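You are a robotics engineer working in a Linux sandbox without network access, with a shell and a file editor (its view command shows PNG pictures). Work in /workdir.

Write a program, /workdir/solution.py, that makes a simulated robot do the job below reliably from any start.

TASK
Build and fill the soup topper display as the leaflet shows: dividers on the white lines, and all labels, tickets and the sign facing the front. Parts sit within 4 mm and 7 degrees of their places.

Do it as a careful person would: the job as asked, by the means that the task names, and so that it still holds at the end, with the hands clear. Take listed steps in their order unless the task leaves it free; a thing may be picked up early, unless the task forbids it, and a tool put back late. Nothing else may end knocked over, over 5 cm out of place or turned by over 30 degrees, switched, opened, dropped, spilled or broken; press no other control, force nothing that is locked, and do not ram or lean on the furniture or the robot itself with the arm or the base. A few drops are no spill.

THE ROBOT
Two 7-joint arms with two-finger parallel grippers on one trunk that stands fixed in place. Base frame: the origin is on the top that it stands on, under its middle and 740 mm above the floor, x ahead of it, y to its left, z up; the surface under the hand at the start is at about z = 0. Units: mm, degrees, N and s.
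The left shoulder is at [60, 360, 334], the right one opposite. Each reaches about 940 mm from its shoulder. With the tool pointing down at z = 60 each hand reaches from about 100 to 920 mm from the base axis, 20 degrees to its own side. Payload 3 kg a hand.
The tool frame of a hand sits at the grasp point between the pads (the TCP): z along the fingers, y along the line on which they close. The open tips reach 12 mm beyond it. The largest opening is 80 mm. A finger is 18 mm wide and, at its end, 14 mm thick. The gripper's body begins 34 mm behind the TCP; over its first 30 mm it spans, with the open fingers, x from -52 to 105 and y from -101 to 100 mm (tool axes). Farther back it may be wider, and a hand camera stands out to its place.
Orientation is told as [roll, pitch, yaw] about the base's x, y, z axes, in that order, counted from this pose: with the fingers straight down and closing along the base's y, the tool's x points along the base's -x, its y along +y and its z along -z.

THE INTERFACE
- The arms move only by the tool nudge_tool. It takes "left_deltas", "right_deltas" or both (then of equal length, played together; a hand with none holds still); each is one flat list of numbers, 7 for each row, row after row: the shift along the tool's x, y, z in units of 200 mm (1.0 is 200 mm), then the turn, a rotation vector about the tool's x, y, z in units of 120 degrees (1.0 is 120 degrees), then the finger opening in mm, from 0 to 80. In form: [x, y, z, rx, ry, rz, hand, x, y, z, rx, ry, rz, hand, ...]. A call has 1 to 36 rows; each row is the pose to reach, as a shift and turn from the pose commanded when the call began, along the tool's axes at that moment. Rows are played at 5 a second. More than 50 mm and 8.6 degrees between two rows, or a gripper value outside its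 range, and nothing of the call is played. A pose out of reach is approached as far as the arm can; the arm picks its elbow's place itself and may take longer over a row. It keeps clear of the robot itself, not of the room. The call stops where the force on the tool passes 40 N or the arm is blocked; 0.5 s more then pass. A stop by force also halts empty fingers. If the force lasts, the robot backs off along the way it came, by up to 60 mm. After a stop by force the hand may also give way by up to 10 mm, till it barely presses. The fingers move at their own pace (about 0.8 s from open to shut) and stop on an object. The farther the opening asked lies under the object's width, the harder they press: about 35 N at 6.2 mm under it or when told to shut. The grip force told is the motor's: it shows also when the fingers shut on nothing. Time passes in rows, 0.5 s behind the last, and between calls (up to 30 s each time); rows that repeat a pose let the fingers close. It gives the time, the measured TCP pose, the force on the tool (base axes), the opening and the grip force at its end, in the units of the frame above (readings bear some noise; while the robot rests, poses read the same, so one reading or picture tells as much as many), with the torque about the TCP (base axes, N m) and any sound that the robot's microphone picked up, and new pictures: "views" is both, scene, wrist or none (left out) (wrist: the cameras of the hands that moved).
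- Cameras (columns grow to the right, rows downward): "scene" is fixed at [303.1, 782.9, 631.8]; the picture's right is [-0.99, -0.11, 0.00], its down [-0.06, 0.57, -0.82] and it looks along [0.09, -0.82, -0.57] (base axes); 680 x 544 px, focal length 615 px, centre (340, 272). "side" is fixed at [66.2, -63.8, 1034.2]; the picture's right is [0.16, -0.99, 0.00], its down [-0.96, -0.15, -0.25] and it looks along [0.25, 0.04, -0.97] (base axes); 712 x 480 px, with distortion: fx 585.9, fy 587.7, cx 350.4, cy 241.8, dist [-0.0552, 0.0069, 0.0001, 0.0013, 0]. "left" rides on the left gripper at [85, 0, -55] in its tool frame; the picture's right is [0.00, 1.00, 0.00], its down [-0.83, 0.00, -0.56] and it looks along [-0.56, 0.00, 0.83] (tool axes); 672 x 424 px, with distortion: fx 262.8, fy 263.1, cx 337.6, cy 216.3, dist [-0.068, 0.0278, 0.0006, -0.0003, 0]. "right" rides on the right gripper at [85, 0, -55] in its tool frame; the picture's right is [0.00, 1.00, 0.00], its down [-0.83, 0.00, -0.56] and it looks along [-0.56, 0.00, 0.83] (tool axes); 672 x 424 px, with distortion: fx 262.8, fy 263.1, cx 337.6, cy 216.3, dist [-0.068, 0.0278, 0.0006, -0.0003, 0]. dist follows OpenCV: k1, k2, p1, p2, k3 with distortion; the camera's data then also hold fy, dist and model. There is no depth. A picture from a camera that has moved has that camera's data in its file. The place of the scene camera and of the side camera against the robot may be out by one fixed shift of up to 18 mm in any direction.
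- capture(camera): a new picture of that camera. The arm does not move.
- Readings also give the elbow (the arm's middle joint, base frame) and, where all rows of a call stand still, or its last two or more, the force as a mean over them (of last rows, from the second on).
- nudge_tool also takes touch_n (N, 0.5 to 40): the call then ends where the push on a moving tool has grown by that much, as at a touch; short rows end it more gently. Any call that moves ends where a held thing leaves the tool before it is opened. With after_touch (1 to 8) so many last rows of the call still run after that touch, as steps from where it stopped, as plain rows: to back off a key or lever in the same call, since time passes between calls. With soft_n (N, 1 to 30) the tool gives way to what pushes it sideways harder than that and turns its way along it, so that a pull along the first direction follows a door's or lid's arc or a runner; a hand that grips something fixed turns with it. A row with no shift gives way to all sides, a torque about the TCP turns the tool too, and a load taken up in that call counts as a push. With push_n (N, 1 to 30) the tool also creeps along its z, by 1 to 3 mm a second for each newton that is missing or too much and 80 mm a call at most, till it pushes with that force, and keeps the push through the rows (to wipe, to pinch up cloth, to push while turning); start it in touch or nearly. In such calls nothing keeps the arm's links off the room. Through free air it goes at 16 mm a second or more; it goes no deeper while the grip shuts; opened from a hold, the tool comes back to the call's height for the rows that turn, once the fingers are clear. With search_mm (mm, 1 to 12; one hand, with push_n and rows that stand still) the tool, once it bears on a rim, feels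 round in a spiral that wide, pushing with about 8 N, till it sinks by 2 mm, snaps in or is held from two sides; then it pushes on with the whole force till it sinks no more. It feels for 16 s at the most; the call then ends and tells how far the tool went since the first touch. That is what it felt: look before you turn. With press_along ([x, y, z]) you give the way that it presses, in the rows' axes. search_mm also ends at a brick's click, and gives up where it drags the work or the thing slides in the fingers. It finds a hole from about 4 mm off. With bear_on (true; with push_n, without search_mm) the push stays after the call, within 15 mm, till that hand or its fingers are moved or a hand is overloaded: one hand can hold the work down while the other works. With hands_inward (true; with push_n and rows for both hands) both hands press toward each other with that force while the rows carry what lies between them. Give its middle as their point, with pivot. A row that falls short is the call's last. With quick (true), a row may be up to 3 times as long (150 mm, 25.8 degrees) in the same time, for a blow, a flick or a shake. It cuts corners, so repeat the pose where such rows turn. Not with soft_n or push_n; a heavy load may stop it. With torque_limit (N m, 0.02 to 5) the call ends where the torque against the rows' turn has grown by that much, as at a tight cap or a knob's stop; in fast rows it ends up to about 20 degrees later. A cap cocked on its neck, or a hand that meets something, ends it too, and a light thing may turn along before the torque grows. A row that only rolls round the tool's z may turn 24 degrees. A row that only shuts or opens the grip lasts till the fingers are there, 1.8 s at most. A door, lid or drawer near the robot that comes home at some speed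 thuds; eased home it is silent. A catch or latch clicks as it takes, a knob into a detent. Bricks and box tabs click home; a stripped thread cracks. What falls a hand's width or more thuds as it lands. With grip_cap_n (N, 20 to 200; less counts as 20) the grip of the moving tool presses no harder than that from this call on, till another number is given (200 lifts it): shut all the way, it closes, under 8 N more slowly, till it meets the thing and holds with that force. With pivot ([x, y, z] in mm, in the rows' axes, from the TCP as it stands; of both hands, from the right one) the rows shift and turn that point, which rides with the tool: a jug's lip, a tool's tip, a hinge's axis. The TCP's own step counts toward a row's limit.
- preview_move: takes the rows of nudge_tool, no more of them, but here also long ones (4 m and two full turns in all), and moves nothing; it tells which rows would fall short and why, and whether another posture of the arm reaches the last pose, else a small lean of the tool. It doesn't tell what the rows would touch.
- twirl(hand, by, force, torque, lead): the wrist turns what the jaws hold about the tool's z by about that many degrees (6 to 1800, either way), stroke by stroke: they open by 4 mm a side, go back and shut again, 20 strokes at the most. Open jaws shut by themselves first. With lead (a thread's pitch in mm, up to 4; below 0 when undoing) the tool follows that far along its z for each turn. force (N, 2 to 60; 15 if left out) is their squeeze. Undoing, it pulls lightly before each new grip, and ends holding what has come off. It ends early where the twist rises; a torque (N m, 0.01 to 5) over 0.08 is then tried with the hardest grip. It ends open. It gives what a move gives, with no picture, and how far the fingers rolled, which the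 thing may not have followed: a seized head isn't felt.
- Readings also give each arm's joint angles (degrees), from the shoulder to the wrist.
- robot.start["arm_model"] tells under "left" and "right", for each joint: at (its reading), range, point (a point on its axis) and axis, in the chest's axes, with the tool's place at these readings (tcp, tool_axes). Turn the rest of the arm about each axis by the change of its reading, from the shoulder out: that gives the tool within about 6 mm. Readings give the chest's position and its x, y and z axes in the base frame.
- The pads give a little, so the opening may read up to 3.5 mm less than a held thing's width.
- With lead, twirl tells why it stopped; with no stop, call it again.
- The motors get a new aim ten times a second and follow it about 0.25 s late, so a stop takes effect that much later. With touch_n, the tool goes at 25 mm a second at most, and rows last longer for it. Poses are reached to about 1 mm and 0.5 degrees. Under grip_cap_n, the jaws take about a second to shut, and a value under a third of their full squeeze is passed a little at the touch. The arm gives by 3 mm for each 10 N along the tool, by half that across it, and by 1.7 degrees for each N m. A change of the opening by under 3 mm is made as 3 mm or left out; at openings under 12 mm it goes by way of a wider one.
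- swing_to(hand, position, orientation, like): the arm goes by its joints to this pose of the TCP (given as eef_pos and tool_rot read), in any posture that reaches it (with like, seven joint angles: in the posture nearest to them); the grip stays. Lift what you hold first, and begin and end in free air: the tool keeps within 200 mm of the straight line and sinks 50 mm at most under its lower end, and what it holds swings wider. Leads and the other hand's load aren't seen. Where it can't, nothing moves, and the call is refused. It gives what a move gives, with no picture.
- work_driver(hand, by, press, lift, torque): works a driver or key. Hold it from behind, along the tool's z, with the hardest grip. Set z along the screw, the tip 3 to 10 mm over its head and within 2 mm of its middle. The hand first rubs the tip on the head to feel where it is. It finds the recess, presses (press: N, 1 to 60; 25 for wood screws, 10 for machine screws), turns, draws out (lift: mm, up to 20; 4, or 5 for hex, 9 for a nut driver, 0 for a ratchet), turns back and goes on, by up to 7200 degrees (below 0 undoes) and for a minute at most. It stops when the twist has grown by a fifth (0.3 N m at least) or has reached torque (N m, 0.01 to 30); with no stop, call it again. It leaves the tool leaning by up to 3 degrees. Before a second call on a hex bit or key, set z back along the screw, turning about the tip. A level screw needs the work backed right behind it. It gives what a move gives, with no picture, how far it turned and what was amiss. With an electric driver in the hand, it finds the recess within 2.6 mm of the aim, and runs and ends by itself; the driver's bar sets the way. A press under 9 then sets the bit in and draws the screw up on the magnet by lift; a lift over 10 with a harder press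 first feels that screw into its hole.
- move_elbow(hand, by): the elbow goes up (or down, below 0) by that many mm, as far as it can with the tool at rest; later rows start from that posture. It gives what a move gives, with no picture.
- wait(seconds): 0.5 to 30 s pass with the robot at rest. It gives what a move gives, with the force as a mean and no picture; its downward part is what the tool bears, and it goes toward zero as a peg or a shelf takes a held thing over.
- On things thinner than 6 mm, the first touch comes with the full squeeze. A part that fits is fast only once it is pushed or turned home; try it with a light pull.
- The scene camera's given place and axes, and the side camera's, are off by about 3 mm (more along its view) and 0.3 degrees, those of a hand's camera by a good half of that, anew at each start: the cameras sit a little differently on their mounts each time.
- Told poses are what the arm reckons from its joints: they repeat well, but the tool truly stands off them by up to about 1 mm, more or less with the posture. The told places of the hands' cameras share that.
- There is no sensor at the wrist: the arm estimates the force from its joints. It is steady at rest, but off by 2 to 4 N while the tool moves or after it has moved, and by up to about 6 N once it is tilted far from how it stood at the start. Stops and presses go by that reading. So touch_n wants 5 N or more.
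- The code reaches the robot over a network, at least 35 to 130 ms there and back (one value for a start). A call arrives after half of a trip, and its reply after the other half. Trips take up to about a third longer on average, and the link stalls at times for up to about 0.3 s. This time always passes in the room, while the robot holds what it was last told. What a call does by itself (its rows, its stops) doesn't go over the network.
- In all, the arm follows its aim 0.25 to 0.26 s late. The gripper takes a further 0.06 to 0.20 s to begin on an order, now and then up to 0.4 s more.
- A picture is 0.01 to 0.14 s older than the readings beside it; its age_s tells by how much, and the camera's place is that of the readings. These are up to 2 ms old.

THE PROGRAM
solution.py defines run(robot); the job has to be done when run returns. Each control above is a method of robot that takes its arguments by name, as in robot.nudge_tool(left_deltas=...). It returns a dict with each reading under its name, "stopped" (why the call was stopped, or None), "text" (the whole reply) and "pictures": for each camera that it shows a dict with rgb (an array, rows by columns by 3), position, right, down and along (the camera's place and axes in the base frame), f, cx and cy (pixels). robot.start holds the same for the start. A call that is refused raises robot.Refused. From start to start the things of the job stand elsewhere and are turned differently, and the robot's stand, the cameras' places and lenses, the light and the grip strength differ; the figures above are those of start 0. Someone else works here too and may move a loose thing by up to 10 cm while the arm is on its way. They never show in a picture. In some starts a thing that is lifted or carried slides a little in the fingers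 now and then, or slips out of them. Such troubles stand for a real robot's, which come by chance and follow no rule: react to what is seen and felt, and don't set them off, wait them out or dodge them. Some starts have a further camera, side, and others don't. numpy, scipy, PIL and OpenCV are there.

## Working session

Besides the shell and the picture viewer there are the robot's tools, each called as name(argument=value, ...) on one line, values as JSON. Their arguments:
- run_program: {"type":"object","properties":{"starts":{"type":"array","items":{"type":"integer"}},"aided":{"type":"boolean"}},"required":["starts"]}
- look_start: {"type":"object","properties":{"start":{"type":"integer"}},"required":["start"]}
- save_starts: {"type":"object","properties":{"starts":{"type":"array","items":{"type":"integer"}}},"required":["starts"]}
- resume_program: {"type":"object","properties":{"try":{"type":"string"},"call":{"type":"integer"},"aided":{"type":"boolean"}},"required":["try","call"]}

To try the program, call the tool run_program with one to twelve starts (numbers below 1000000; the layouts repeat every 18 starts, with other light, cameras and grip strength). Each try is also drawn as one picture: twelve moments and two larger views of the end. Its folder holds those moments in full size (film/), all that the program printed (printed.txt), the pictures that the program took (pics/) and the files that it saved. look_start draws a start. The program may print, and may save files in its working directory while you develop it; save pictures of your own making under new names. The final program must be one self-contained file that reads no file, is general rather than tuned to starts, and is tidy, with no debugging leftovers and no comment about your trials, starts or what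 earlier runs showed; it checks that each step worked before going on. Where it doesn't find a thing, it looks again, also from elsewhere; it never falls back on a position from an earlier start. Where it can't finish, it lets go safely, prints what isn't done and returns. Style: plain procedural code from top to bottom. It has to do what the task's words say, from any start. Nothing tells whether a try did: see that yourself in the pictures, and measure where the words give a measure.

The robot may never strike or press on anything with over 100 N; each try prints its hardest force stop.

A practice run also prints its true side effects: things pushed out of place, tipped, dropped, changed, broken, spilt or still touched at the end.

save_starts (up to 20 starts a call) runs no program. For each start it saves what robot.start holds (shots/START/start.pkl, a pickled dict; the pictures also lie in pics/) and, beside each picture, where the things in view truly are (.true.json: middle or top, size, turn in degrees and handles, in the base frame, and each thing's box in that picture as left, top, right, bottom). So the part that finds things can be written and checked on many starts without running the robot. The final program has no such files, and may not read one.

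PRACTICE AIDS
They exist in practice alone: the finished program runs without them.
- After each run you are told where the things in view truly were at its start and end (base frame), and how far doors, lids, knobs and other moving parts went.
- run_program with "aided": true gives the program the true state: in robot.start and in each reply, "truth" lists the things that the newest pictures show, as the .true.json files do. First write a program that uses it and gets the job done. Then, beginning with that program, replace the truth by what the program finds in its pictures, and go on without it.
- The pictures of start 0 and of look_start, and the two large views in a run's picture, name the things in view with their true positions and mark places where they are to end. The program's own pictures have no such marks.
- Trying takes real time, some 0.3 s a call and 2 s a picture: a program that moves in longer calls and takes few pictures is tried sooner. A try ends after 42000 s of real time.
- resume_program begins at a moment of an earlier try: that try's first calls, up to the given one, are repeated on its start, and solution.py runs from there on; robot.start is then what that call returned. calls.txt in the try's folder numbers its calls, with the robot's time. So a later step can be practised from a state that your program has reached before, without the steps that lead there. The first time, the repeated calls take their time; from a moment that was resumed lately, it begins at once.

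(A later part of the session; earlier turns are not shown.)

View /workdir/view/a.png

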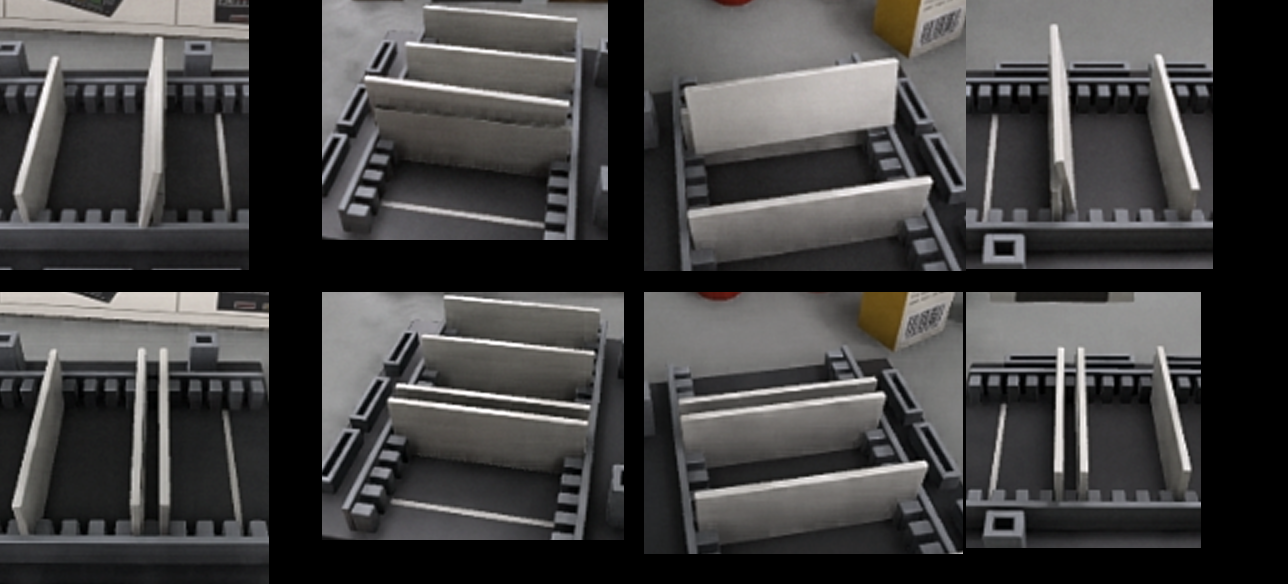

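```bash
cd /workdir && ls dev && wc -l dev/p*.py && grep -n "^def " dev/p*.py | awk -F: '{print $1":"$2":"$3}' | sed 's/dev\///; s/def //' | cut -c1-70 | paste - - - | column -t -s$'\t' | cut -c1-220
```

```text
__pycache__
bases.json
bot.pkl
bottles.pkl
build.py
calls.py
cam.py
col.py
dall.sh
dims.py
dims2.py
dry.py
e1.py
e10.py
e11.py
e12.py
e13.py
e14.py
e2.py
e3.py
e4.py
e5.py
e6.py
e7.py
e8.py
e9.py
ed.py
ev.sh
exp_drop.py
exp_move.py
exp_read.py
exp_res.py
fall.py
fsum.sh
held.py
ik.pkl
ikdata.py
ikfit.py
leaf.py
lg.sh
lib.py
load.py
lost
lost.py
m14.pkl
mc.py
mk.py
mkres.py
mont.py
off.py
old
ortho.py
p0_head.py
p1_geom.py
p2_shapes.py
p3_move.py
p4_see.py
p5_room.py
p6_find.py
p7_plan.py
p8_do.py
par.sh
posture.py
prev.pkl
rec.py
replay.py
sol_012.py
t1.py
t10.py
t11.py
t12.py
t13.py
t14.py
t15.py
t16.py
t17.py
t18.py
t19.py
t2.py
t20.py
t21.py
t22.py
t23.py
t24.py
t25.py
t26.py
t27.py
t28.py
t29.py
t3.py
t30.py
t31.py
t32.py
t33.py
t34.py
t35.py
t36.py
t37.py
t4.py
t40.py
t41.py
t42.py
t43.py
t44.py
t45.py
t46.py
t47.py
t48.py
t49.py
t5.py
t50.py
t51.py
t52.py
t53.py
t54.py
t55.py
t56.py
t57.py
t58.py
t59.py
t6.py
t60.py
t61.py
t62.py
t63.py
t64.py
t65.py
t66.py
t67.py
t68.py
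t69.py
t7.py
t70.py
t71.py
t72.py
t73.py
t74.py
t75.py
t76.py
t77.py
t78.py
t79.py
t8.py
t80.py
t81.py
t82.py
t9.py
tile.py
unrolled.pkl
x_probe.py
x_survey.py
    32 dev/p0_head.py
   133 dev/p1_geom.py
   219 dev/p2_shapes.py
   179 dev/p3_move.py
   426 dev/p4_see.py
   254 dev/p5_room.py
   446 dev/p6_find.py
   394 dev/p7_plan.py
   466 dev/p8_do.py
     8 dev/posture.py
  2557 totalbash: column: command not found
```

```bash
cd /workdir && cat dev/p6_find.py
```

```text
# ---------------------------------------------------------------- finding the things

SURVEY = {"left": [(430, 280, 400, 0, 30, 0), (420, 190, 380, 0, 10, -90)],
          "right": [(430, -280, 400, 0, 30, 0), (420, -200, 380, 0, 15, 90), (490, -220, 355, 0, 10, 160)]}
SECOND_SURVEY = {"left": [(480, 200, 420, 0, 20, -140), (430, 120, 420, 0, 35, -30)],
                 "right": [(430, -120, 420, 0, 35, 30), (430, -300, 400, 0, 20, -70)]}
ALL_ROUND = (0, 100, -100, 180, 50, -50, 140, -140)  # bearings to look from


def bench(cell):
    """Least and most x and y of the bench that the base stands on."""
    x, y = cell.bench_middle
    return (max(x + FRONT_EDGE, 0), x + BACK_WALL), (y + RIGHT_WALL, y + LEFT_EDGE)


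def around(cell, point, reach):
    return [(max(low, middle - reach), min(high, middle + reach)) for middle, (low, high) in zip(point, bench(cell))]


def first_look(cell, stations):
    """Pictures from high above, taken before anything is known of the bench."""
    views = []
    for hand in SIDE:
        for station in stations[hand]:
            if move(cell, hand, [np.array(station, float)]):
                views.append(look(cell, hand))
        move(cell, hand, [np.array([450, 340 * SIDE[hand], 420, 0, 0, 0], float)])
        calibrate(cell, hand, [view for view in views if view.hand == hand])
    return views


def calibrate(cell, hand, views):
    """Find how the hand's camera truly sits, from where its pictures show the finger pads."""
    found = []
    for view in views:
        pads = new_thing("pads", Record(edges=pad_edges(view.opening), solids=[]))
        bare = Record(**{**vars(view), "fingers": [], "camera": view.told})
        pose, support = fit(cell, [bare], pads, view.tool, (3, 3, 4, 0.01, 0.01, 0.3), view.told, (14, 7, 3, 2, 1.5))
        change = np.linalg.inv(view.told) @ view.tool @ np.linalg.inv(pose) @ view.told
        log("  pads", hand, np.round(vec(change), 2).tolist(), "%.2f" % support)  #dev
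        if support > 0.4:
            found.append(np.r_[change[:3, 3], Rotation.from_matrix(change[:3, :3]).as_rotvec(degrees=True)])
    if found:
        cell.correction[hand] = frame(*np.median(found, 0).reshape(2, 3))
    for view in views:
        view.camera = view.told @ cell.correction[hand]


def best_fit(fits):
    return max(fits, key=lambda pair: pair[1])


def fit_base(cell, views, guess, spread=STANDING):
    pose, support = fit(cell, views, cell.base, guess, spread, reaches=(3, 2, 1.5))
    if support < 0.55:
        known, cell.base.pose = cell.base.pose, None
        rough = fit(cell, views, new_thing("plate", PLATE), guess, STANDING, reaches=(14, 9, 5, 3))[0]
        cell.base.pose = known
        return best_fit([(pose, support), fit(cell, views, cell.base, rough, spread, reaches=(3, 2, 1.5))])
    return pose, support


def fit_carrier(cell, views, carrier, guess):
    """Fit the base or the block from a guess, with what it carries taken along to there."""
    known, last = carrier.pose, carrier.last_pose
    put(cell, carrier, guess)
    if carrier is cell.base:
        found = fit_base(cell, views, level(guess), (10, 10, 0.5, 0.1, 0.1, 5))
    else:
        found = fit(cell, views, carrier, level(guess), (10, 10, 0.3, 0.03, 0.03, 5))
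    put(cell, carrier, last)
    carrier.pose = known
    return found


def fit_around(cell, views, carrier, guess):
    """As fit_carrier; but a push along a side leaves many edges in place, so a poor fit is tried beside it too."""
    pose, support = fit_carrier(cell, views, carrier, guess)
    if support < 0.78:
        beside = [pose @ frame(axis * shift) for axis in np.eye(3)[:2] for shift in (-24, -12, 12, 24)]
        best = best_fit(fit_carrier(cell, views, carrier, other) for other in beside)
        if best[1] > support + 0.08:
            return best
    return pose, support


def find_base(cell, views):
    plate, last = new_thing("plate", PLATE), cell.base.last_pose
    rough = search(cell, views, plate, ((120, 700), (-400, 400)), count=3)
    if rough is None or colour_match(cell, views, plate, rough)[0] < (0.6 if last is None else 0.3):
        return None
    turns = [rough @ frame(angles=(0, 0, turn)) for turn in (0, 90, 180, 270)]
    if last is None:
        return level(best_fit(fit_base(cell, views, turn) for turn in turns)[0])
    guesses = last, min(turns, key=lambda turn: gap(turn, last)[1])
    return level(best_fit(fit_around(cell, views, cell.base, guess) for guess in guesses)[0])


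def find_block(cell, views):
    rough = search(cell, views, cell.block, bench(cell), count=2)
    if rough is None or colour_match(cell, views, cell.block, rough)[0] < 0.6:
        return None
    pose = level(fit(cell, views, cell.block, rough, STANDING, reaches=(10, 6, 4, 2.5, 2))[0])
    ways = pose @ FLIPS[:2]
    if cell.block.last_pose is not None:
        return min(ways, key=lambda way: gap(way, cell.block.last_pose)[1])
    sign = new_thing("sign", SIGN)
    return max(ways, key=lambda way: colour_match(cell, views, sign, way @ STAND)[0])


def find_leaflet(cell, views):
    rough = search(cell, views, cell.leaflet, bench(cell), count=3)
    if rough is None or colour_match(cell, views, cell.leaflet, rough)[0] < 0.6:
        return None
    return level(fit(cell, views, cell.leaflet, rough, STANDING, reaches=(20, 14, 8, 4, 3))[0])


def find_furniture(cell, views):
    """Look in the pictures for the base, the leaflet and the block; True if none is lost any more."""
    for thing, finder in ((cell.base, find_base), (cell.leaflet, find_leaflet), (cell.block, find_block)):
        if thing.pose is None:
            pose = finder(cell, views)
            if pose is None:
                return False
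            put(cell, thing, pose)
            log("  found", thing.name, pose[:3, 3], yaw(pose))  #dev
        if cell.bench_middle is None:
            cell.bench_middle = cell.base.pose[:2, 3].copy()
    return True


def stock_block(cell, views):
    """Note the parts that stand in the block's holders; the tickets are told by their colours."""
    parts = [(new_thing("divider", DIVIDER), place) for place in RAILS] + [(new_thing("sign", SIGN), STAND)]
    tickets = [new_thing(colour + " ticket", kind) for colour, kind in TICKETS.items()]
    matches = [[colour_match(cell, views, ticket, cell.block.pose @ holder)[0] for holder in HOLDERS]
               for ticket in tickets]
    parts += [(tickets[i], HOLDERS[j]) for i, j in zip(*linear_sum_assignment(matches, maximize=True))]
    log("  tickets", np.round(matches, 2).tolist())  #dev
    for thing, place in parts:
        thing.on, thing.place = cell.block, place
        put(cell, thing, cell.block.pose @ place)
        cell.things.append(thing)


def find_standing(cell, views, thing):
    """Look in the pictures for a product that stands somewhere on the bench."""
    pose = search(cell, views, thing, bench(cell), count=3)
    match, seen = (0, 0) if pose is None else colour_match(cell, views, thing, pose)
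    if match > 0.65 and seen > 80:
        thing.views = list(views)
        put(cell, thing, level(fit(cell, views, thing, pose, STANDING, reaches=(3, 2, 2))[0]))
        log("  found", thing.name, pose[:3, 3], yaw(pose), "match %.2f" % match, int(seen), err(cell, thing, thing.pose))  #dev


def take_stock(cell):
    """Find everything at the start; False if the base, the leaflet or the block is not to be seen."""
    views = []
    for stations in (SURVEY, SECOND_SURVEY):
        views += first_look(cell, stations)
        if find_furniture(cell, views):
            if not any(thing.on is cell.block for thing in cell.things):
                stock_block(cell, views)
            for thing in cell.things:
                if thing.pose is None:
                    find_standing(cell, views, thing)
            if all(thing.pose is not None for thing in cell.things):
                break
    return cell.block.pose is not None


def view_from(cell, target, bearing):
    """A close picture of a point by the working hand, which looks along the bearing; or None."""
    hand = cell.working
    for pitch, nearest in ((-12, 250), (10, 250), (35, 290)):
        turned = frame(angles=(0, pitch, bearing)) @ DOWN
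        camera = turned @ cell.mount[hand]
        distance = max(nearest, (safe_height(cell) + camera[2, 3] - target[2]) / -camera[2, 2])
        tool = frame(target - apply(camera, (0, 0, distance))) @ turned
        if strain(cell, hand, tool) < np.inf and hand_room(cell, obstacles(cell), hand, tool, 80).min() > 10:
            with suppress(NoWay):
                travel(cell, hand, station_of(cell, hand, tool))
                return look(cell, hand)
    return None


def look_around(cell, target, bearings, count):
    """Pictures of a point from the first few bearings that can be reached, by either hand."""
    views = {}
    for hand in (cell.working, OTHER[cell.working]):
        for bearing in bearings:
            if len(views) < count and bearing not in views:
                take_over(cell, hand)
                view = view_from(cell, target, bearing)
                if view is not None:
                    views[bearing] = view
    return list(views.values())


def survey(cell):
    """Pictures of the whole bench."""
    views = []
    for hand in SIDE:
        take_over(cell, hand)
        for station in SURVEY[hand] + SECOND_SURVEY[hand]:
            with suppress(NoWay):
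                travel(cell, hand, station)
                views.append(look(cell, hand))
    return views


def sunk(cell, thing, pose):
    """How deep a thing at that pose would be in the bench or in other things."""
    cloud = apply(pose, thing.kind.cloud)
    depths = [box_distance(apply(np.linalg.inv(other.pose), cloud), other.kind.bounds).min()
              for other in others(cell, thing, cell.leaflet) if other.kind.colour]
    return max(0, -cloud[:, 2].min(), -min(depths, default=0))


def find_anyhow(cell, views, thing, region):
    """The pose, standing, lying or leaning, that explains the pictures best; or None."""
    kind, heart, scene, found = thing.kind, frame(thing.kind.heart), obstacles(cell, thing), []
    seats = [seat_pose(seat) for seat in fixed_seats(cell, thing)]
    guesses = [pose for pose in [*seats, thing.last_pose]
               if pose is not None and colour_match(cell, views, thing, pose)[0] > 0.4]
    fits = [fit(cell, views, thing, seat, (0.7,) * 6, seat, (2, 1.5))
            for seat in seats if colour_match(cell, views, thing, seat)[0] > 0.4]
    for rough in search_all_ways(cell, views, thing, region, guesses):
        guesses += flips_of(kind, rough)
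    fits += [fit(cell, views, thing, guess, (6, 6, 6, 8, 8, 8), guess @ heart, (8, 5, 3, 2, 1.5, 1.5))
             for guess in guesses]
    for pose, support in fits:
        match, seen = colour_match(cell, views, thing, pose)
        score = support + match * min(1, seen / 300) - 4 * print_misfit(cell, views, thing, pose) + 0.02 * pose[2, 2]
        score -= 0.08 * max(0, sunk(cell, thing, pose) - 3) + 0.03 * max(0, load_room(scene, kind, pose) - 5)
        log("    might be", apply(pose, kind.middle), "up", pose[2, :3], "support %.2f match %.2f %d print %.3f sunk %d score %.2f" % (support, match, seen, print_misfit(cell, views, thing, pose), sunk(cell, thing, pose), score), err(cell, thing, pose))  #dev
        if score > 0.9 and support > 0.35:
            found.append(Record(pose=pose, cost=-score - 0.3 * np.log(match * seen + 1)))
    if found and kind in TICKETS.values():
        return read_ticket(cell, views, thing, best_first(found)[0].pose)
    return best_first(found)[0].pose if found else None


def find_nearby(cell, thing, target):
    """Look for a lost part or product from close by; True if it is found."""
    for _ in range(3):
        views = look_around(cell, np.r_[target[:2], thing.kind.size.max() / 3], ALL_ROUND, 4)
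        if not views:
            return False
        for carrier in (cell.base, cell.block):
            if np.linalg.norm((carrier.pose[:3, 3] - target)[:2]) < 180:
                locate_carrier(cell, views, carrier)
        pose = find_anyhow(cell, views, thing, around(cell, target, 190))
        if pose is None:
            check_around(cell, views)
            return False
        target, looked_at = apply(pose, thing.kind.heart), target
        if np.linalg.norm((target - looked_at)[:2]) < 60:
            break
    if thing.unread and pose[2, 0] < 0.3:  # its front may show from elsewhere
        views += look_around(cell, target, wrap(heading(pose) + np.array([0, 20, -20, 40, -40])), 1)
        pose = read_ticket(cell, views, thing, pose)
    if thing.kind is DIVIDER:  # it looks the same every way round
        pose = min(flips_of(DIVIDER, pose), key=lambda way: (not is_upright(way), sum(gap(way, thing.last_pose))))
    put(cell, thing, settled(thing.kind, pose))
    thing.views = views
    check_around(cell, views, thing)
    for carrier in (cell.base, cell.block):
        place = np.linalg.inv(carrier.pose) @ straightened(pose)
        if is_upright(pose) and place[2, 3] > 5 and (np.abs(place[:2, 3]) < carrier.kind.size[:2] / 2).all():
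            thing.on, thing.place = carrier, place
    log("  refound", thing.name, apply(pose, thing.kind.middle), "up", pose[2, :3], thing.on and thing.on.name, err(cell, thing, pose))  #dev
    return True


def places_to_look(cell, thing):
    """Where a lost thing may be: first where it was, then wherever its colour shows on the whole bench."""
    if thing.last_pose is not None:
        yield apply(thing.last_pose, thing.kind.heart)
    places = []
    for rough in search_all_ways(cell, survey(cell), thing, bench(cell), []):
        place = apply(rough, thing.kind.heart)
        if all(np.linalg.norm(place - other) > 80 for other in places):
            places.append(place)
            yield place


def find_lost(cell):
    """Find again whatever is lost."""
    lost = [thing for thing in cell.things if thing.pose is None]
    if lost:
        draw_up(cell)
    if any(not thing.kind.grips for thing in lost) and not find_furniture(cell, survey(cell)):
        raise Setback("the base or the block is not to be seen")
    for thing in lost:
        if thing.pose is None and not any(find_nearby(cell, thing, place) for place in places_to_look(cell, thing)):
            raise Setback("the " + thing.name + " is not to be seen")
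    if any(thing.pose is None for thing in cell.things):
        raise Setback("more things have moved")


def check_around(cell, views, *but):
    """Notice products on the bench that are no longer where they were; True if all are."""
    moved = []
    for thing in others(cell, *but):
        if is_product(thing) and thing.on is None and thing.hand is None:
            match, seen = colour_match(cell, views, thing, thing.pose)
            if match < 0.5 and seen > 300:
                log("  not there any more:", thing.name, thing.pose[:3, 3], round(match, 2), int(seen))  #dev
                moved.append(thing)
    for thing in moved:
        lose(thing)
    return not moved


def fit_in_seat(cell, views, thing):
    """Fit a thing that stands on the base or the block; it may be off along its slot, and lean across it."""
    guess, spread = thing.on.pose @ thing.place, (0.7, 1.5, 0.7, 0.5, 3, 1.5)
    if thing.kind is DIVIDER:
        spread = (10, 0.7, 0.7, 2.5, 1, 0.7)
    elif is_product(thing):
        spread = (4, 3, 0.7, 0.7, 0.7, 10)
    found = [fit(cell, views, thing, guess, spread, guess, (8, 5, 3, 2, 1.5))]
    if found[0][1] < 0.75:
        axes = [np.linspace(-2.5, 2.5, 15) * size if size > 1 else [0] for size in spread]
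        found += [fit(cell, views, thing, guess, spread, guess, (3, 2, 1.5), start)
                  for view in views for start in best_shifts(cell, view, thing, guess, axes)]
    if found[0][1] < 0.85 and thing.kind is DIVIDER:  # one end may rest on a tooth
        for tilted in guess @ frame((0, 0, 8.2), [(0, 9.2, 0), (0, -9.2, 0)]):
            found.append(fit(cell, views, thing, tilted, (4, 1.5, 1.5, 2.5, 2, 1.5), tilted, (8, 5, 3, 2, 1.5)))
    return max(found, key=lambda pair: pair[1] - 0.005 * sum(gap(pair[0], guess)))


def locate_carrier(cell, views, carrier):
    """Measure the base or the block, which may have been pushed; gives its pose."""
    pose, support = fit_around(cell, views, carrier, carrier.pose)
    log("   ", carrier.name, pose[:3, 3], round(yaw(pose), 2), "support", "%.2f swell %.2f" % (support, fit.swell))  #dev
    if support < 0.52:
        carrier.pose = None
        raise Setback("the " + carrier.name + " is not where it was")
    put(cell, carrier, pose)
    return pose


def locate(cell, views, thing):
    """Measure a thing from close by. If it has a carrier, that has been measured in the same pictures."""
    if thing.on is not None:
        pose, support = fit_in_seat(cell, views, thing)
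        if not is_upright(pose):
            thing.on, thing.place = None, None
    elif is_upright(thing.pose) and is_product(thing):
        if colour_match(cell, views, thing, thing.pose)[0] < 0.5:
            thing.views = []
        thing.views = thing.views[-8:] + views
        images = votes(cell, thing.views, thing, apply(thing.pose, thing.kind.middle))
        guess = best_turn(thing.views, images, thing.kind, level(thing.pose))[1]
        pose, support = fit(cell, views, thing, guess, (25, 25, 0.05, 0.03, 0.03, 20))
    elif colour_match(cell, views, thing, thing.pose)[1] < 150:  # it shows too little of its colour to be measured
        return
    else:
        anchor = frame(apply(thing.pose, thing.kind.heart))
        pose, support = fit(cell, views, thing, thing.pose, (3, 3, 0.5, 1, 1, 3), anchor)
        pose = settled(thing.kind, pose)
    if thing.kind is BOTTLE:
        pose = turned_to_label(cell, views if thing.on else thing.views or views, thing, pose)
    match, seen = colour_match(cell, views, thing, pose)
    log("   ", thing.name, pose[:3, 3], yaw(pose), "support %.2f match %.2f %d" % (support, match, seen), err(cell, thing, pose))  #dev
    if support < 0.4 or (is_product(thing) and match < 0.4 and seen > 300):
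        lose(thing)
        raise Setback("the " + thing.name + " is not where it was")
    put(cell, thing, pose)


def look_at(cell, hand, thing):
    """Take a picture from where the hand is, and measure a thing in it; False if something else has moved."""
    view = look(cell, hand)
    unchanged = check_around(cell, [view], thing)
    if thing.on is not None:
        locate_carrier(cell, [view], thing.on)
    locate(cell, [view], thing)
    return unchanged


def missing_edges(cell, views, thing):
    """How many of the edge points that a thing should show are not where they are expected."""
    support = fit(cell, views, thing, thing.pose, (0.3,) * 6, thing.pose, (1.5, 1.5))[1]
    return (1 - support) * sum(len(outline(cell, view, thing, thing.pose)) for view in views)


def inspect(cell):
    """Measure all that stands on the base, from its front right and its front left."""
    views = look_around(cell, apply(cell.base.pose, (0, 0, 45)), (40, -40, 20, -20, 65, -65), 2)
    poses = [locate_carrier(cell, [view], cell.base) for view in views]
    check_around(cell, views)
    for view, pose in zip(views, poses):
        view.camera = cell.base.pose @ np.linalg.inv(pose) @ view.camera
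    for thing in others(cell):
        if views and thing.on is cell.base and (thing.kind is BOTTLE or missing_edges(cell, views, thing) > 12):
            locate(cell, views, thing)


def likeliest_slide(cell, views, thing):
    """The shift and turn of a held thing between the fingers that explains the pictures best; None if next to none.

    The edges that run from finger to finger tell most, and a slide is most likely straight down."""
    moves = grid(np.arange(-8, 9), [0], np.arange(-10, 19), [0], np.arange(-14, 15), [0])
    still, up = (np.abs(moves) <= 1).all(1), views[0].tool[2, :3]
    down = np.maximum(-moves[:, :3] @ up, 0)
    aside = np.linalg.norm(moves[:, :3] + np.outer(down, up), axis=1)
    scores = -(0.22 + 0.012 * down + 0.12 * aside + 0.03 * np.abs(moves[:, 4])) * ~still
    for view in views:
        edges = outline(cell, view, thing, view.tool @ thing.in_tool)
        ends = np.abs(edges[:, 3:6] @ thing.in_tool[1, :3]) > 0.7
        if ends.any():
            places = apply(thing.in_tool, edges[ends, :3])[:, ::2]
            weights = np.full(len(edges), 1.5 / max(1, np.sum(~ends)))
            weights[ends] = 1 / (cdist(places, places) < 3).sum(1)
            scores += edge_scores(view, edges, view.tool @ thing.in_tool, view.tool, moves) @ weights / len(views)
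    best = np.argmax(scores)
    log("    held", thing.name, len(views), err(cell, thing, view.tool @ thing.in_tool), *[] if still[best] else ["SLID", moves[best, ::2]])  #dev
    return None if still[best] else frame(moves[best, :3], moves[best, 3:])


def locate_load(cell, view, thing):
    """Measure how a thing sits in the fingers; gives by how many degrees it has tilted in them.

    If it seems to have slid, a second picture shows it against another background."""
    if thing.kind is BOTTLE:
        pose = view.tool @ thing.in_tool
        fitted = fit(cell, [view], thing, pose, (0.5, 0.5, 0.5, 0.3, 0.3, 0.01), pose, (4, 3, 2, 1.5))[0]
        change = np.linalg.inv(pose) @ turned_to_label(cell, [view], thing, fitted)
        thing.in_tool = thing.in_tool @ frame(angles=(0, 0, heading(change)))
    hand, slide = thing.hand, likeliest_slide(cell, [view], thing)
    here = tool_now(cell, hand)
    for aside in (18, -18) if slide is not None else ():
        there = raised(here @ frame((0, aside, 0)), 10)
        scene, opening, load = surroundings(cell, hand)
        if room_at(cell, scene, hand, station_of(cell, hand, there), opening, load) > 5:
            go(cell, hand, there, step=10)
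            slide = likeliest_slide(cell, [view, look(cell, hand)], thing)
            go(cell, hand, here, step=10)
            break
    slide = np.eye(4) if slide is None else slide
    thing.in_tool = slide @ thing.in_tool
    put(cell, thing, tool_now(cell, hand) @ thing.in_tool)
    return gap(slide, np.eye(4))[1]
```

```bash
cd /workdir && cat dev/p0_head.py dev/p2_shapes.py
```

```text
"""Build and fill the soup topper display.

Everything is found with the hand cameras by fitting solid models to the pictures. Each part is
looked at before it is gripped, measured in the fingers and against the base before it is set in,
and checked once it is let go. Units are mm, degrees and N. A thing's own frame has its origin
under its middle, z up and its front towards -x.
"""
from contextlib import suppress
from functools import lru_cache
from itertools import islice
from types import SimpleNamespace

import cv2
import numpy as np
from scipy.ndimage import gaussian_filter1d, maximum_filter1d
from scipy.optimize import linear_sum_assignment
from scipy.spatial import cKDTree
from scipy.spatial.distance import cdist
from scipy.spatial.transform import Rotation


class Record(SimpleNamespace):
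    """Named fields; two records are equal only if they are the same one."""
    __eq__, __ne__, __hash__ = object.__eq__, object.__ne__, object.__hash__


class Setback(Exception):
    """A step went wrong; the program looks at things anew and tries again."""


class NoWay(Setback):
    """A hand cannot get to a place; nothing has moved."""
# ---------------------------------------------------------------- the things and their places

DOWN = np.diag([-1.0, 1.0, -1.0, 1.0])  # the tool with all three angles at zero
FLIPS = frame(angles=[(0, 0, 0), (0, 0, 180), (180, 0, 0), (0, 180, 0)])

BRIGHT, DARK = (0.33, 0.33, 0.33), (-0.33, -0.33, -0.33)
TINT = {"red": (1, -0.5, -0.5), "yellow": (0, 1, -1), "green": (-1.3, 2, -0.7), "teal": (-2.5, 2.5, 0),
        "wood": (1, 0, -1), "white": (0, 0, 1), "paper": (3, 0, -2.7), "grey": (-1.5, 0, 0.9)}
HUES = {"red": (4, 13, 0.33), "yellow": (45, 10, 0.45), "green": (102, 28, 0.2), "teal": (146, 18, 0.14),
        "wood": (27, 8, 0.2)}  # hue, its leeway, least saturation

FLOOR = 12.0  # top of the base plate
LINES = (-72.0, -36.0, 24.0, 72.0)
LANES = {"green": -54.0, "yellow": -6.0, "red": 48.0}
TICKET_X, SIGN_X, PRODUCT_X, TEETH_X = -79.0, 75.0, 21.5, 43.0

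LABEL = 66.3  # how far a bottle's label reaches round to either side of its front

BLOCK_TOP = 10.0
RAILS = frame([(0, y, BLOCK_TOP) for y in (-63, -21, 21, 63)])  # where the block holds the dividers,
HOLDERS = frame([(-98, y, BLOCK_TOP) for y in (-63, 0, 63)])  # the tickets
STAND = frame((98, 0, BLOCK_TOP))  # and the sign

BACK_WALL, RIGHT_WALL, LEFT_EDGE, FRONT_EDGE = 375.0, -600.0, 600.0, -400.0  # of the bench, from the base


def grips_at(point, bearings, width, cost=0.0, spare=12.0):
    """Tool poses in a thing's frame: at one point, from the given bearings and at every pitch."""
    return [Record(pose=frame(point, (0, pitch, bearing)) @ DOWN, width=width, cost=cost, spare=spare, sink=0)
            for bearing in bearings for pitch in range(-180, 180, 10)]


def model(colour, size, solids, grips=(), pinches=(), prints=(), squeeze=200, fill=1):
    """A kind of thing. Its first solid is the one that shows its colour.

    grips are for when it stands; pinches (a point and an axis) tell where it can be held when it has
    fallen. prints holds the ink on its front and on its back: half width, bottom and top of each
    patch as shares of the face, and how dense it is. Gaps in its colour of up to fill pixels are closed."""
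    edges = np.vstack([solid.edges for solid in solids])
    spots = np.random.default_rng(0).permutation(solids[0].spots[solids[0].spots[:, 7] > 0])
    spots[:, 6] *= max(1, len(spots) / 600)
    cloud = np.vstack([edges[:, :3]] + [np.r_[solid.corners, solid.spots[:, :3]] for solid in solids])
    cloud = cloud[np.unique(cloud // 3, axis=0, return_index=True)[1]]
    bounds = np.array([np.c_[solid.corners.min(0), solid.corners.max(0)].ravel() for solid in solids])
    return Record(colour=colour, size=np.array(size, float), middle=np.array([0, 0, size[2] / 2]),
                  heart=bounds[0].reshape(3, 2).mean(1), solids=solids, bounds=bounds, cloud=cloud,
                  spots=spots[:600], edges=edges[edges[:, 12:14].any(1)],
                  grips=grips, pinches=pinches, prints=prints, squeeze=squeeze, fill=fill)


def base_model():
    solids = [box((-90, 90), (-100, 100), (0, FLOOR), every_face, DARK, step=7)]
    solids += [box((-40, 40), span(y, 3), (FLOOR - 0.1, FLOOR), top_face, BRIGHT, step=7) for y in LINES]
    for side in (1, -1):
        solids.append(box((side * 53.3, side * 57), (-94, 94), (FLOOR, 30.5), top_face, BRIGHT, step=7))
        solids += [box((side * TEETH_X, side * 53.3), span(y, 7), (FLOOR, 27.6), top_face, BRIGHT)
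                   for y in range(-90, 91, 12)]
        solids.append(box(span(SIGN_X, 14.8), span(side * 60, 16.7), (FLOOR, 40.6), top_face, BRIGHT, step=3))
        solids.append(box(span(SIGN_X, 7.1), span(side * 60, 9.2), (40.5, 40.6), top_face, DARK, step=3))
    for y in LANES.values():
        solids.append(box(span(TICKET_X, 10.9), span(y, 39.7), (FLOOR, 23.4), top_face, BRIGHT))
        solids.append(box(span(TICKET_X, 4.4), span(y, 33.3), (23.3, 23.4), top_face, DARK))
    kind = model("dark", (180, 200, FLOOR), solids, fill=11)
    x, z = np.abs(kind.edges[:, 0]), kind.edges[:, 2]
    kind.edges = kind.edges[~((x > 52) & (x < 54) & (z > 20))]  # where the teeth meet the walls
    return kind


def block_model():
    solids = [box((-115, 115), (-90, 90), (0, BLOCK_TOP), every_face, TINT["wood"], step=8)]
    solids += [box((-30, 30), span(y, 17), (BLOCK_TOP, 20)) for y in RAILS[:, 1, 3]]
    solids += [box(span(x, 12), span(y, 41), (BLOCK_TOP, 20)) for x, y in HOLDERS[:, :2, 3]]
    solids += [box(span(STAND[0, 3], 15), span(y, 17), (BLOCK_TOP, 36)) for y in (-60, 60)]
    return model("wood", (230, 180, BLOCK_TOP), solids, fill=15)


def leaflet_model():
    rings = [[(x0, -210, z), (x1, -210, z), (x1, 210, z), (x0, 210, z)] for x0, x1, z in ((-96, 96, 0), (68, 76, 265))]
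    solid = loft(rings, lambda centre, normal: normal[0] < -0.5, TINT["paper"], step=12)
    return model("paper", (192, 420, 265), [solid], fill=31)


def divider_model():
    solids = [box((-52, 52), (-2, 2), (0, 38), every_face, TINT["white"])]
    grips = [grip for x in (0, -25, 25) for grip in grips_at((x, 0, 31), (0, 180), 4, abs(x))]
    grips += grips_at((0, 0, 40), (0, 180), 4, 50)  # by the very edge, for one that stands against another
    pinches = [((x, 0, 19), (0, 0, 1), 38) for x in (-34, 34, -46, 46, -20, 20, 0)]
    pinches += [((x, 0, z), (0, 1, 0), 4) for x in (0, -22, 22, -44, 44) for z in (7, 31)]
    return model("white", (104, 4, 38), solids, grips, pinches)


def ticket_model(colour):
    solid = box((-1.5, 1.5), (-16, 16), (0, 40), every_face, TINT[colour], step=2.5)
    grips = grips_at((0, 0, 35), (90, -90), 3) + grips_at((0, 0, 35), (0, 180), 32, 90, spare=8)
    pinches = [((0, 0, z), (0, 1, 0), 32) for z in (30, 12)] + [((0, 0, z), (1, 0, 0), 3) for z in (35, 5)]
    pinches += [((0, y, 20), (1, 0, 0), 3) for y in (-11, 11)] + [((0, 0, 20), (0, 0, 1), 40)]
    words = 0.15 if colour == "yellow" else 0.35
    prints = ([(0.31, 0.33, 0.57, 0.45), (0.29, 0.67, 0.94, words)], [])
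    return model(colour, (3, 32, 40), [solid], grips, pinches, prints, fill=17)


def sign_model():
    solids = [box((-3, 3), (-85, 85), (102, 146), every_face, TINT["teal"])]
    solids += [box((-3, 3), span(y, 8), (0, 102), every_face, TINT["grey"]) for y in (-60, 60)]
    grips = [grip for side in (1, -1) for grip in grips_at((0, side * 25, 134), (-90 * side,), 6, spare=24)]
    pinches = [((0, y, 124), (0, 0, 1), 44) for y in (-38, 38, 0)]
    pinches += [((0, y, z), (1, 0, 0), 6) for y, z in ((-25, 134), (25, 134), (-73, 124), (73, 124))]
    pinches += [((0, y, 75), (0, 1, 0), 8) for y in (-60, 60)]
    return model("teal", (6, 170, 146), solids, grips, pinches, ([(0.44, 0.3, 0.7, 0.5)], []), fill=13)


def carton_model(colour, width, height):
    solid = box((-20, 20), span(0, width), (0, height), lambda centre, normal: normal[0] < 0.5, TINT[colour])
    grips = grips_at((0, 0, height - 8), (0, 180), width, spare=14)
    grips += grips_at((0, 0, height - 8), (90, -90), 40, 15, spare=14)
    pinches = [((0, 0, z), axis, across) for z in (height - 14, height / 2, 14)
               for axis, across in (((1, 0, 0), 40), ((0, 1, 0), width))]
    front = [(0.36, 0.88, 0.94, 0.3), (0.27, 0.7, 0.81, 0.6), (0.32, 0.53, 0.65, 0.6), (0.14, 0.34, 0.45, 0.25),
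             (0.2, 0.23, 0.33, 0.9)]
    back = [(0.42, 0.4, 0.95, 0.1), (0.34, 0.11, 0.29, 0.45)]
    return model(colour, (40, width, height), [solid], grips, pinches, (front, back), squeeze=20)


def bottle_model():
    def unlabelled(centre, normal):
        return not (16 < centre[2] < 63 and normal[0] < -np.cos(np.radians(LABEL)))

    profile = [(18, 0), (20, 3), (20, 16), (20, 63), (20, 70), (15.3, 82), (11, 89)]
    body = lathe(profile, unlabelled, TINT["red"], sides=38, step=5)
    cap = lathe([(12.3, 89), (12.3, 106)], every_face, DARK, sides=24)
    body.spots = body.spots[body.spots[:, 2] < 82]  # the cap hides the neck
    grips = [grip for bearing in range(-180, 180, 20)  # the label's edge shows best from a little aside
             for grip in grips_at((0, 0, 105), (bearing,), 24.6, abs(abs(bearing) - 40) / 2, spare=14)]
    turns = np.radians(np.arange(0, 180, 15))
    pinches = [((0, 0, z), (np.cos(turn), np.sin(turn), 0), across)
               for z, across in ((97, 24.6), (55, 40), (25, 40)) for turn in turns]
    return model("red", (40, 40, 106), [body, cap], grips, pinches)


def pad_edges(opening):
    """Edges of the dark finger pads that the hand's camera sees, in the tool frame, as loft gives edges."""
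    lines = (((9.2, 2, 8.8), (9.2, 7.5, 8.8)), ((9.2, 9, 7.3), (9.2, 9, -4.7)),
             ((7.2, 7.9, -6.15), (-6, 7.9, -6.15)), ((-8, 6.9, -6.15), (-8, 2, -6.15)))
    rows = []
    for side in (1, -1):
        for start, end in (np.array(lines) + (0, opening / 2, 0)) * (1, side, 1):
            rows += [[*point, *unit(start - end) * side, 1, 0, -1, 0, 0, 0, 1, 0, *DARK, 1]
                     for point in np.linspace(start, end, 6)]
    return np.array(rows)


BASE, BLOCK, LEAFLET, DIVIDER, SIGN = base_model(), block_model(), leaflet_model(), divider_model(), sign_model()
PLATE = model("dark", BASE.size, BASE.solids[:1], fill=BASE.fill)
TICKETS = {colour: ticket_model(colour) for colour in LANES}
HERB, CROUTON, BOTTLE = carton_model("green", 28, 62), carton_model("yellow", 52, 92), bottle_model()
PRODUCTS = {"herb carton": HERB, "crouton carton": CROUTON, "chili bottle": BOTTLE}
RAIL_GRIPS = [grip for y in RAILS[:, 1, 3] for grip in grips_at((0, y, 25), (0, 180), 17, abs(y) / 4, spare=10)]
ARM_FOOT = model(None, (150, 150, 400), [lathe([(72, 0), (58, 80), (58, 400)], sides=20, step=8)])
MAST = model(None, (110, 110, 900), [lathe([(52, 0), (52, 45), (45, 105)], sides=16, step=8),
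                                     box((-130, 45), (-36, 36), (50, 110), step=8),
                                     box((-90, -25), (-25, 25), (110, 900), step=12)])


def new_thing(name, kind, pose=None):
    """A thing on the bench. If the base or block carries it, on is that one and place its seat there.

    If a hand holds it, in_tool is its pose in that hand. Its pose is None while it is lost.
    misses are the tool poses at which the fingers have failed to get it, drawn_from the places of its drags."""
    return Record(name=name, kind=kind, pose=pose, last_pose=pose, on=None, place=None,
                  hand=None, in_tool=None, grip=None, views=[], misses=[], drawn_from=[], unread=False)


def lose(thing):
    thing.pose, thing.on, thing.place, thing.hand, thing.views = None, None, None, None, []


def put(cell, thing, pose):
    """Note a new pose of a thing, and of all that it carries."""
    for other in cell.things:
        if other.on is thing and other.pose is not None:
            put(cell, other, pose @ np.linalg.inv(thing.last_pose) @ other.pose)
    thing.pose = thing.last_pose = pose


def settled(kind, pose):
    """The pose let down on the bench, if it is just above it."""
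    lowest = apply(pose, kind.cloud)[:, 2].min()
    return raised(pose, -lowest) if lowest < 5 else pose


def resting(kind, pose):
    """The pose moved, without a turn, to lie on the bench with its coloured part over the origin."""
    return frame((*-apply(pose, kind.heart)[:2], -apply(pose, kind.cloud)[:, 2].min())) @ pose


def flips_of(kind, pose):
    """The four poses in which a thing's coloured part takes up the same room."""
    return list(pose @ frame(kind.heart) @ FLIPS @ frame(-kind.heart))


def height_of(thing):
    return apply(thing.pose, thing.kind.middle)[2]


def others(cell, *but):
    return [thing for thing in cell.things if thing.pose is not None and thing not in but]


def is_product(thing):
    return thing.kind in PRODUCTS.values()


def new_seat(carrier, place, cost=0.0):
    """A place for a thing, in the frame of the base or the block, or with no carrier on the bench."""
    return Record(carrier=carrier, place=place, cost=cost)


def seat_pose(seat):
    return seat.place if seat.carrier is None else seat.carrier.pose @ seat.place
```

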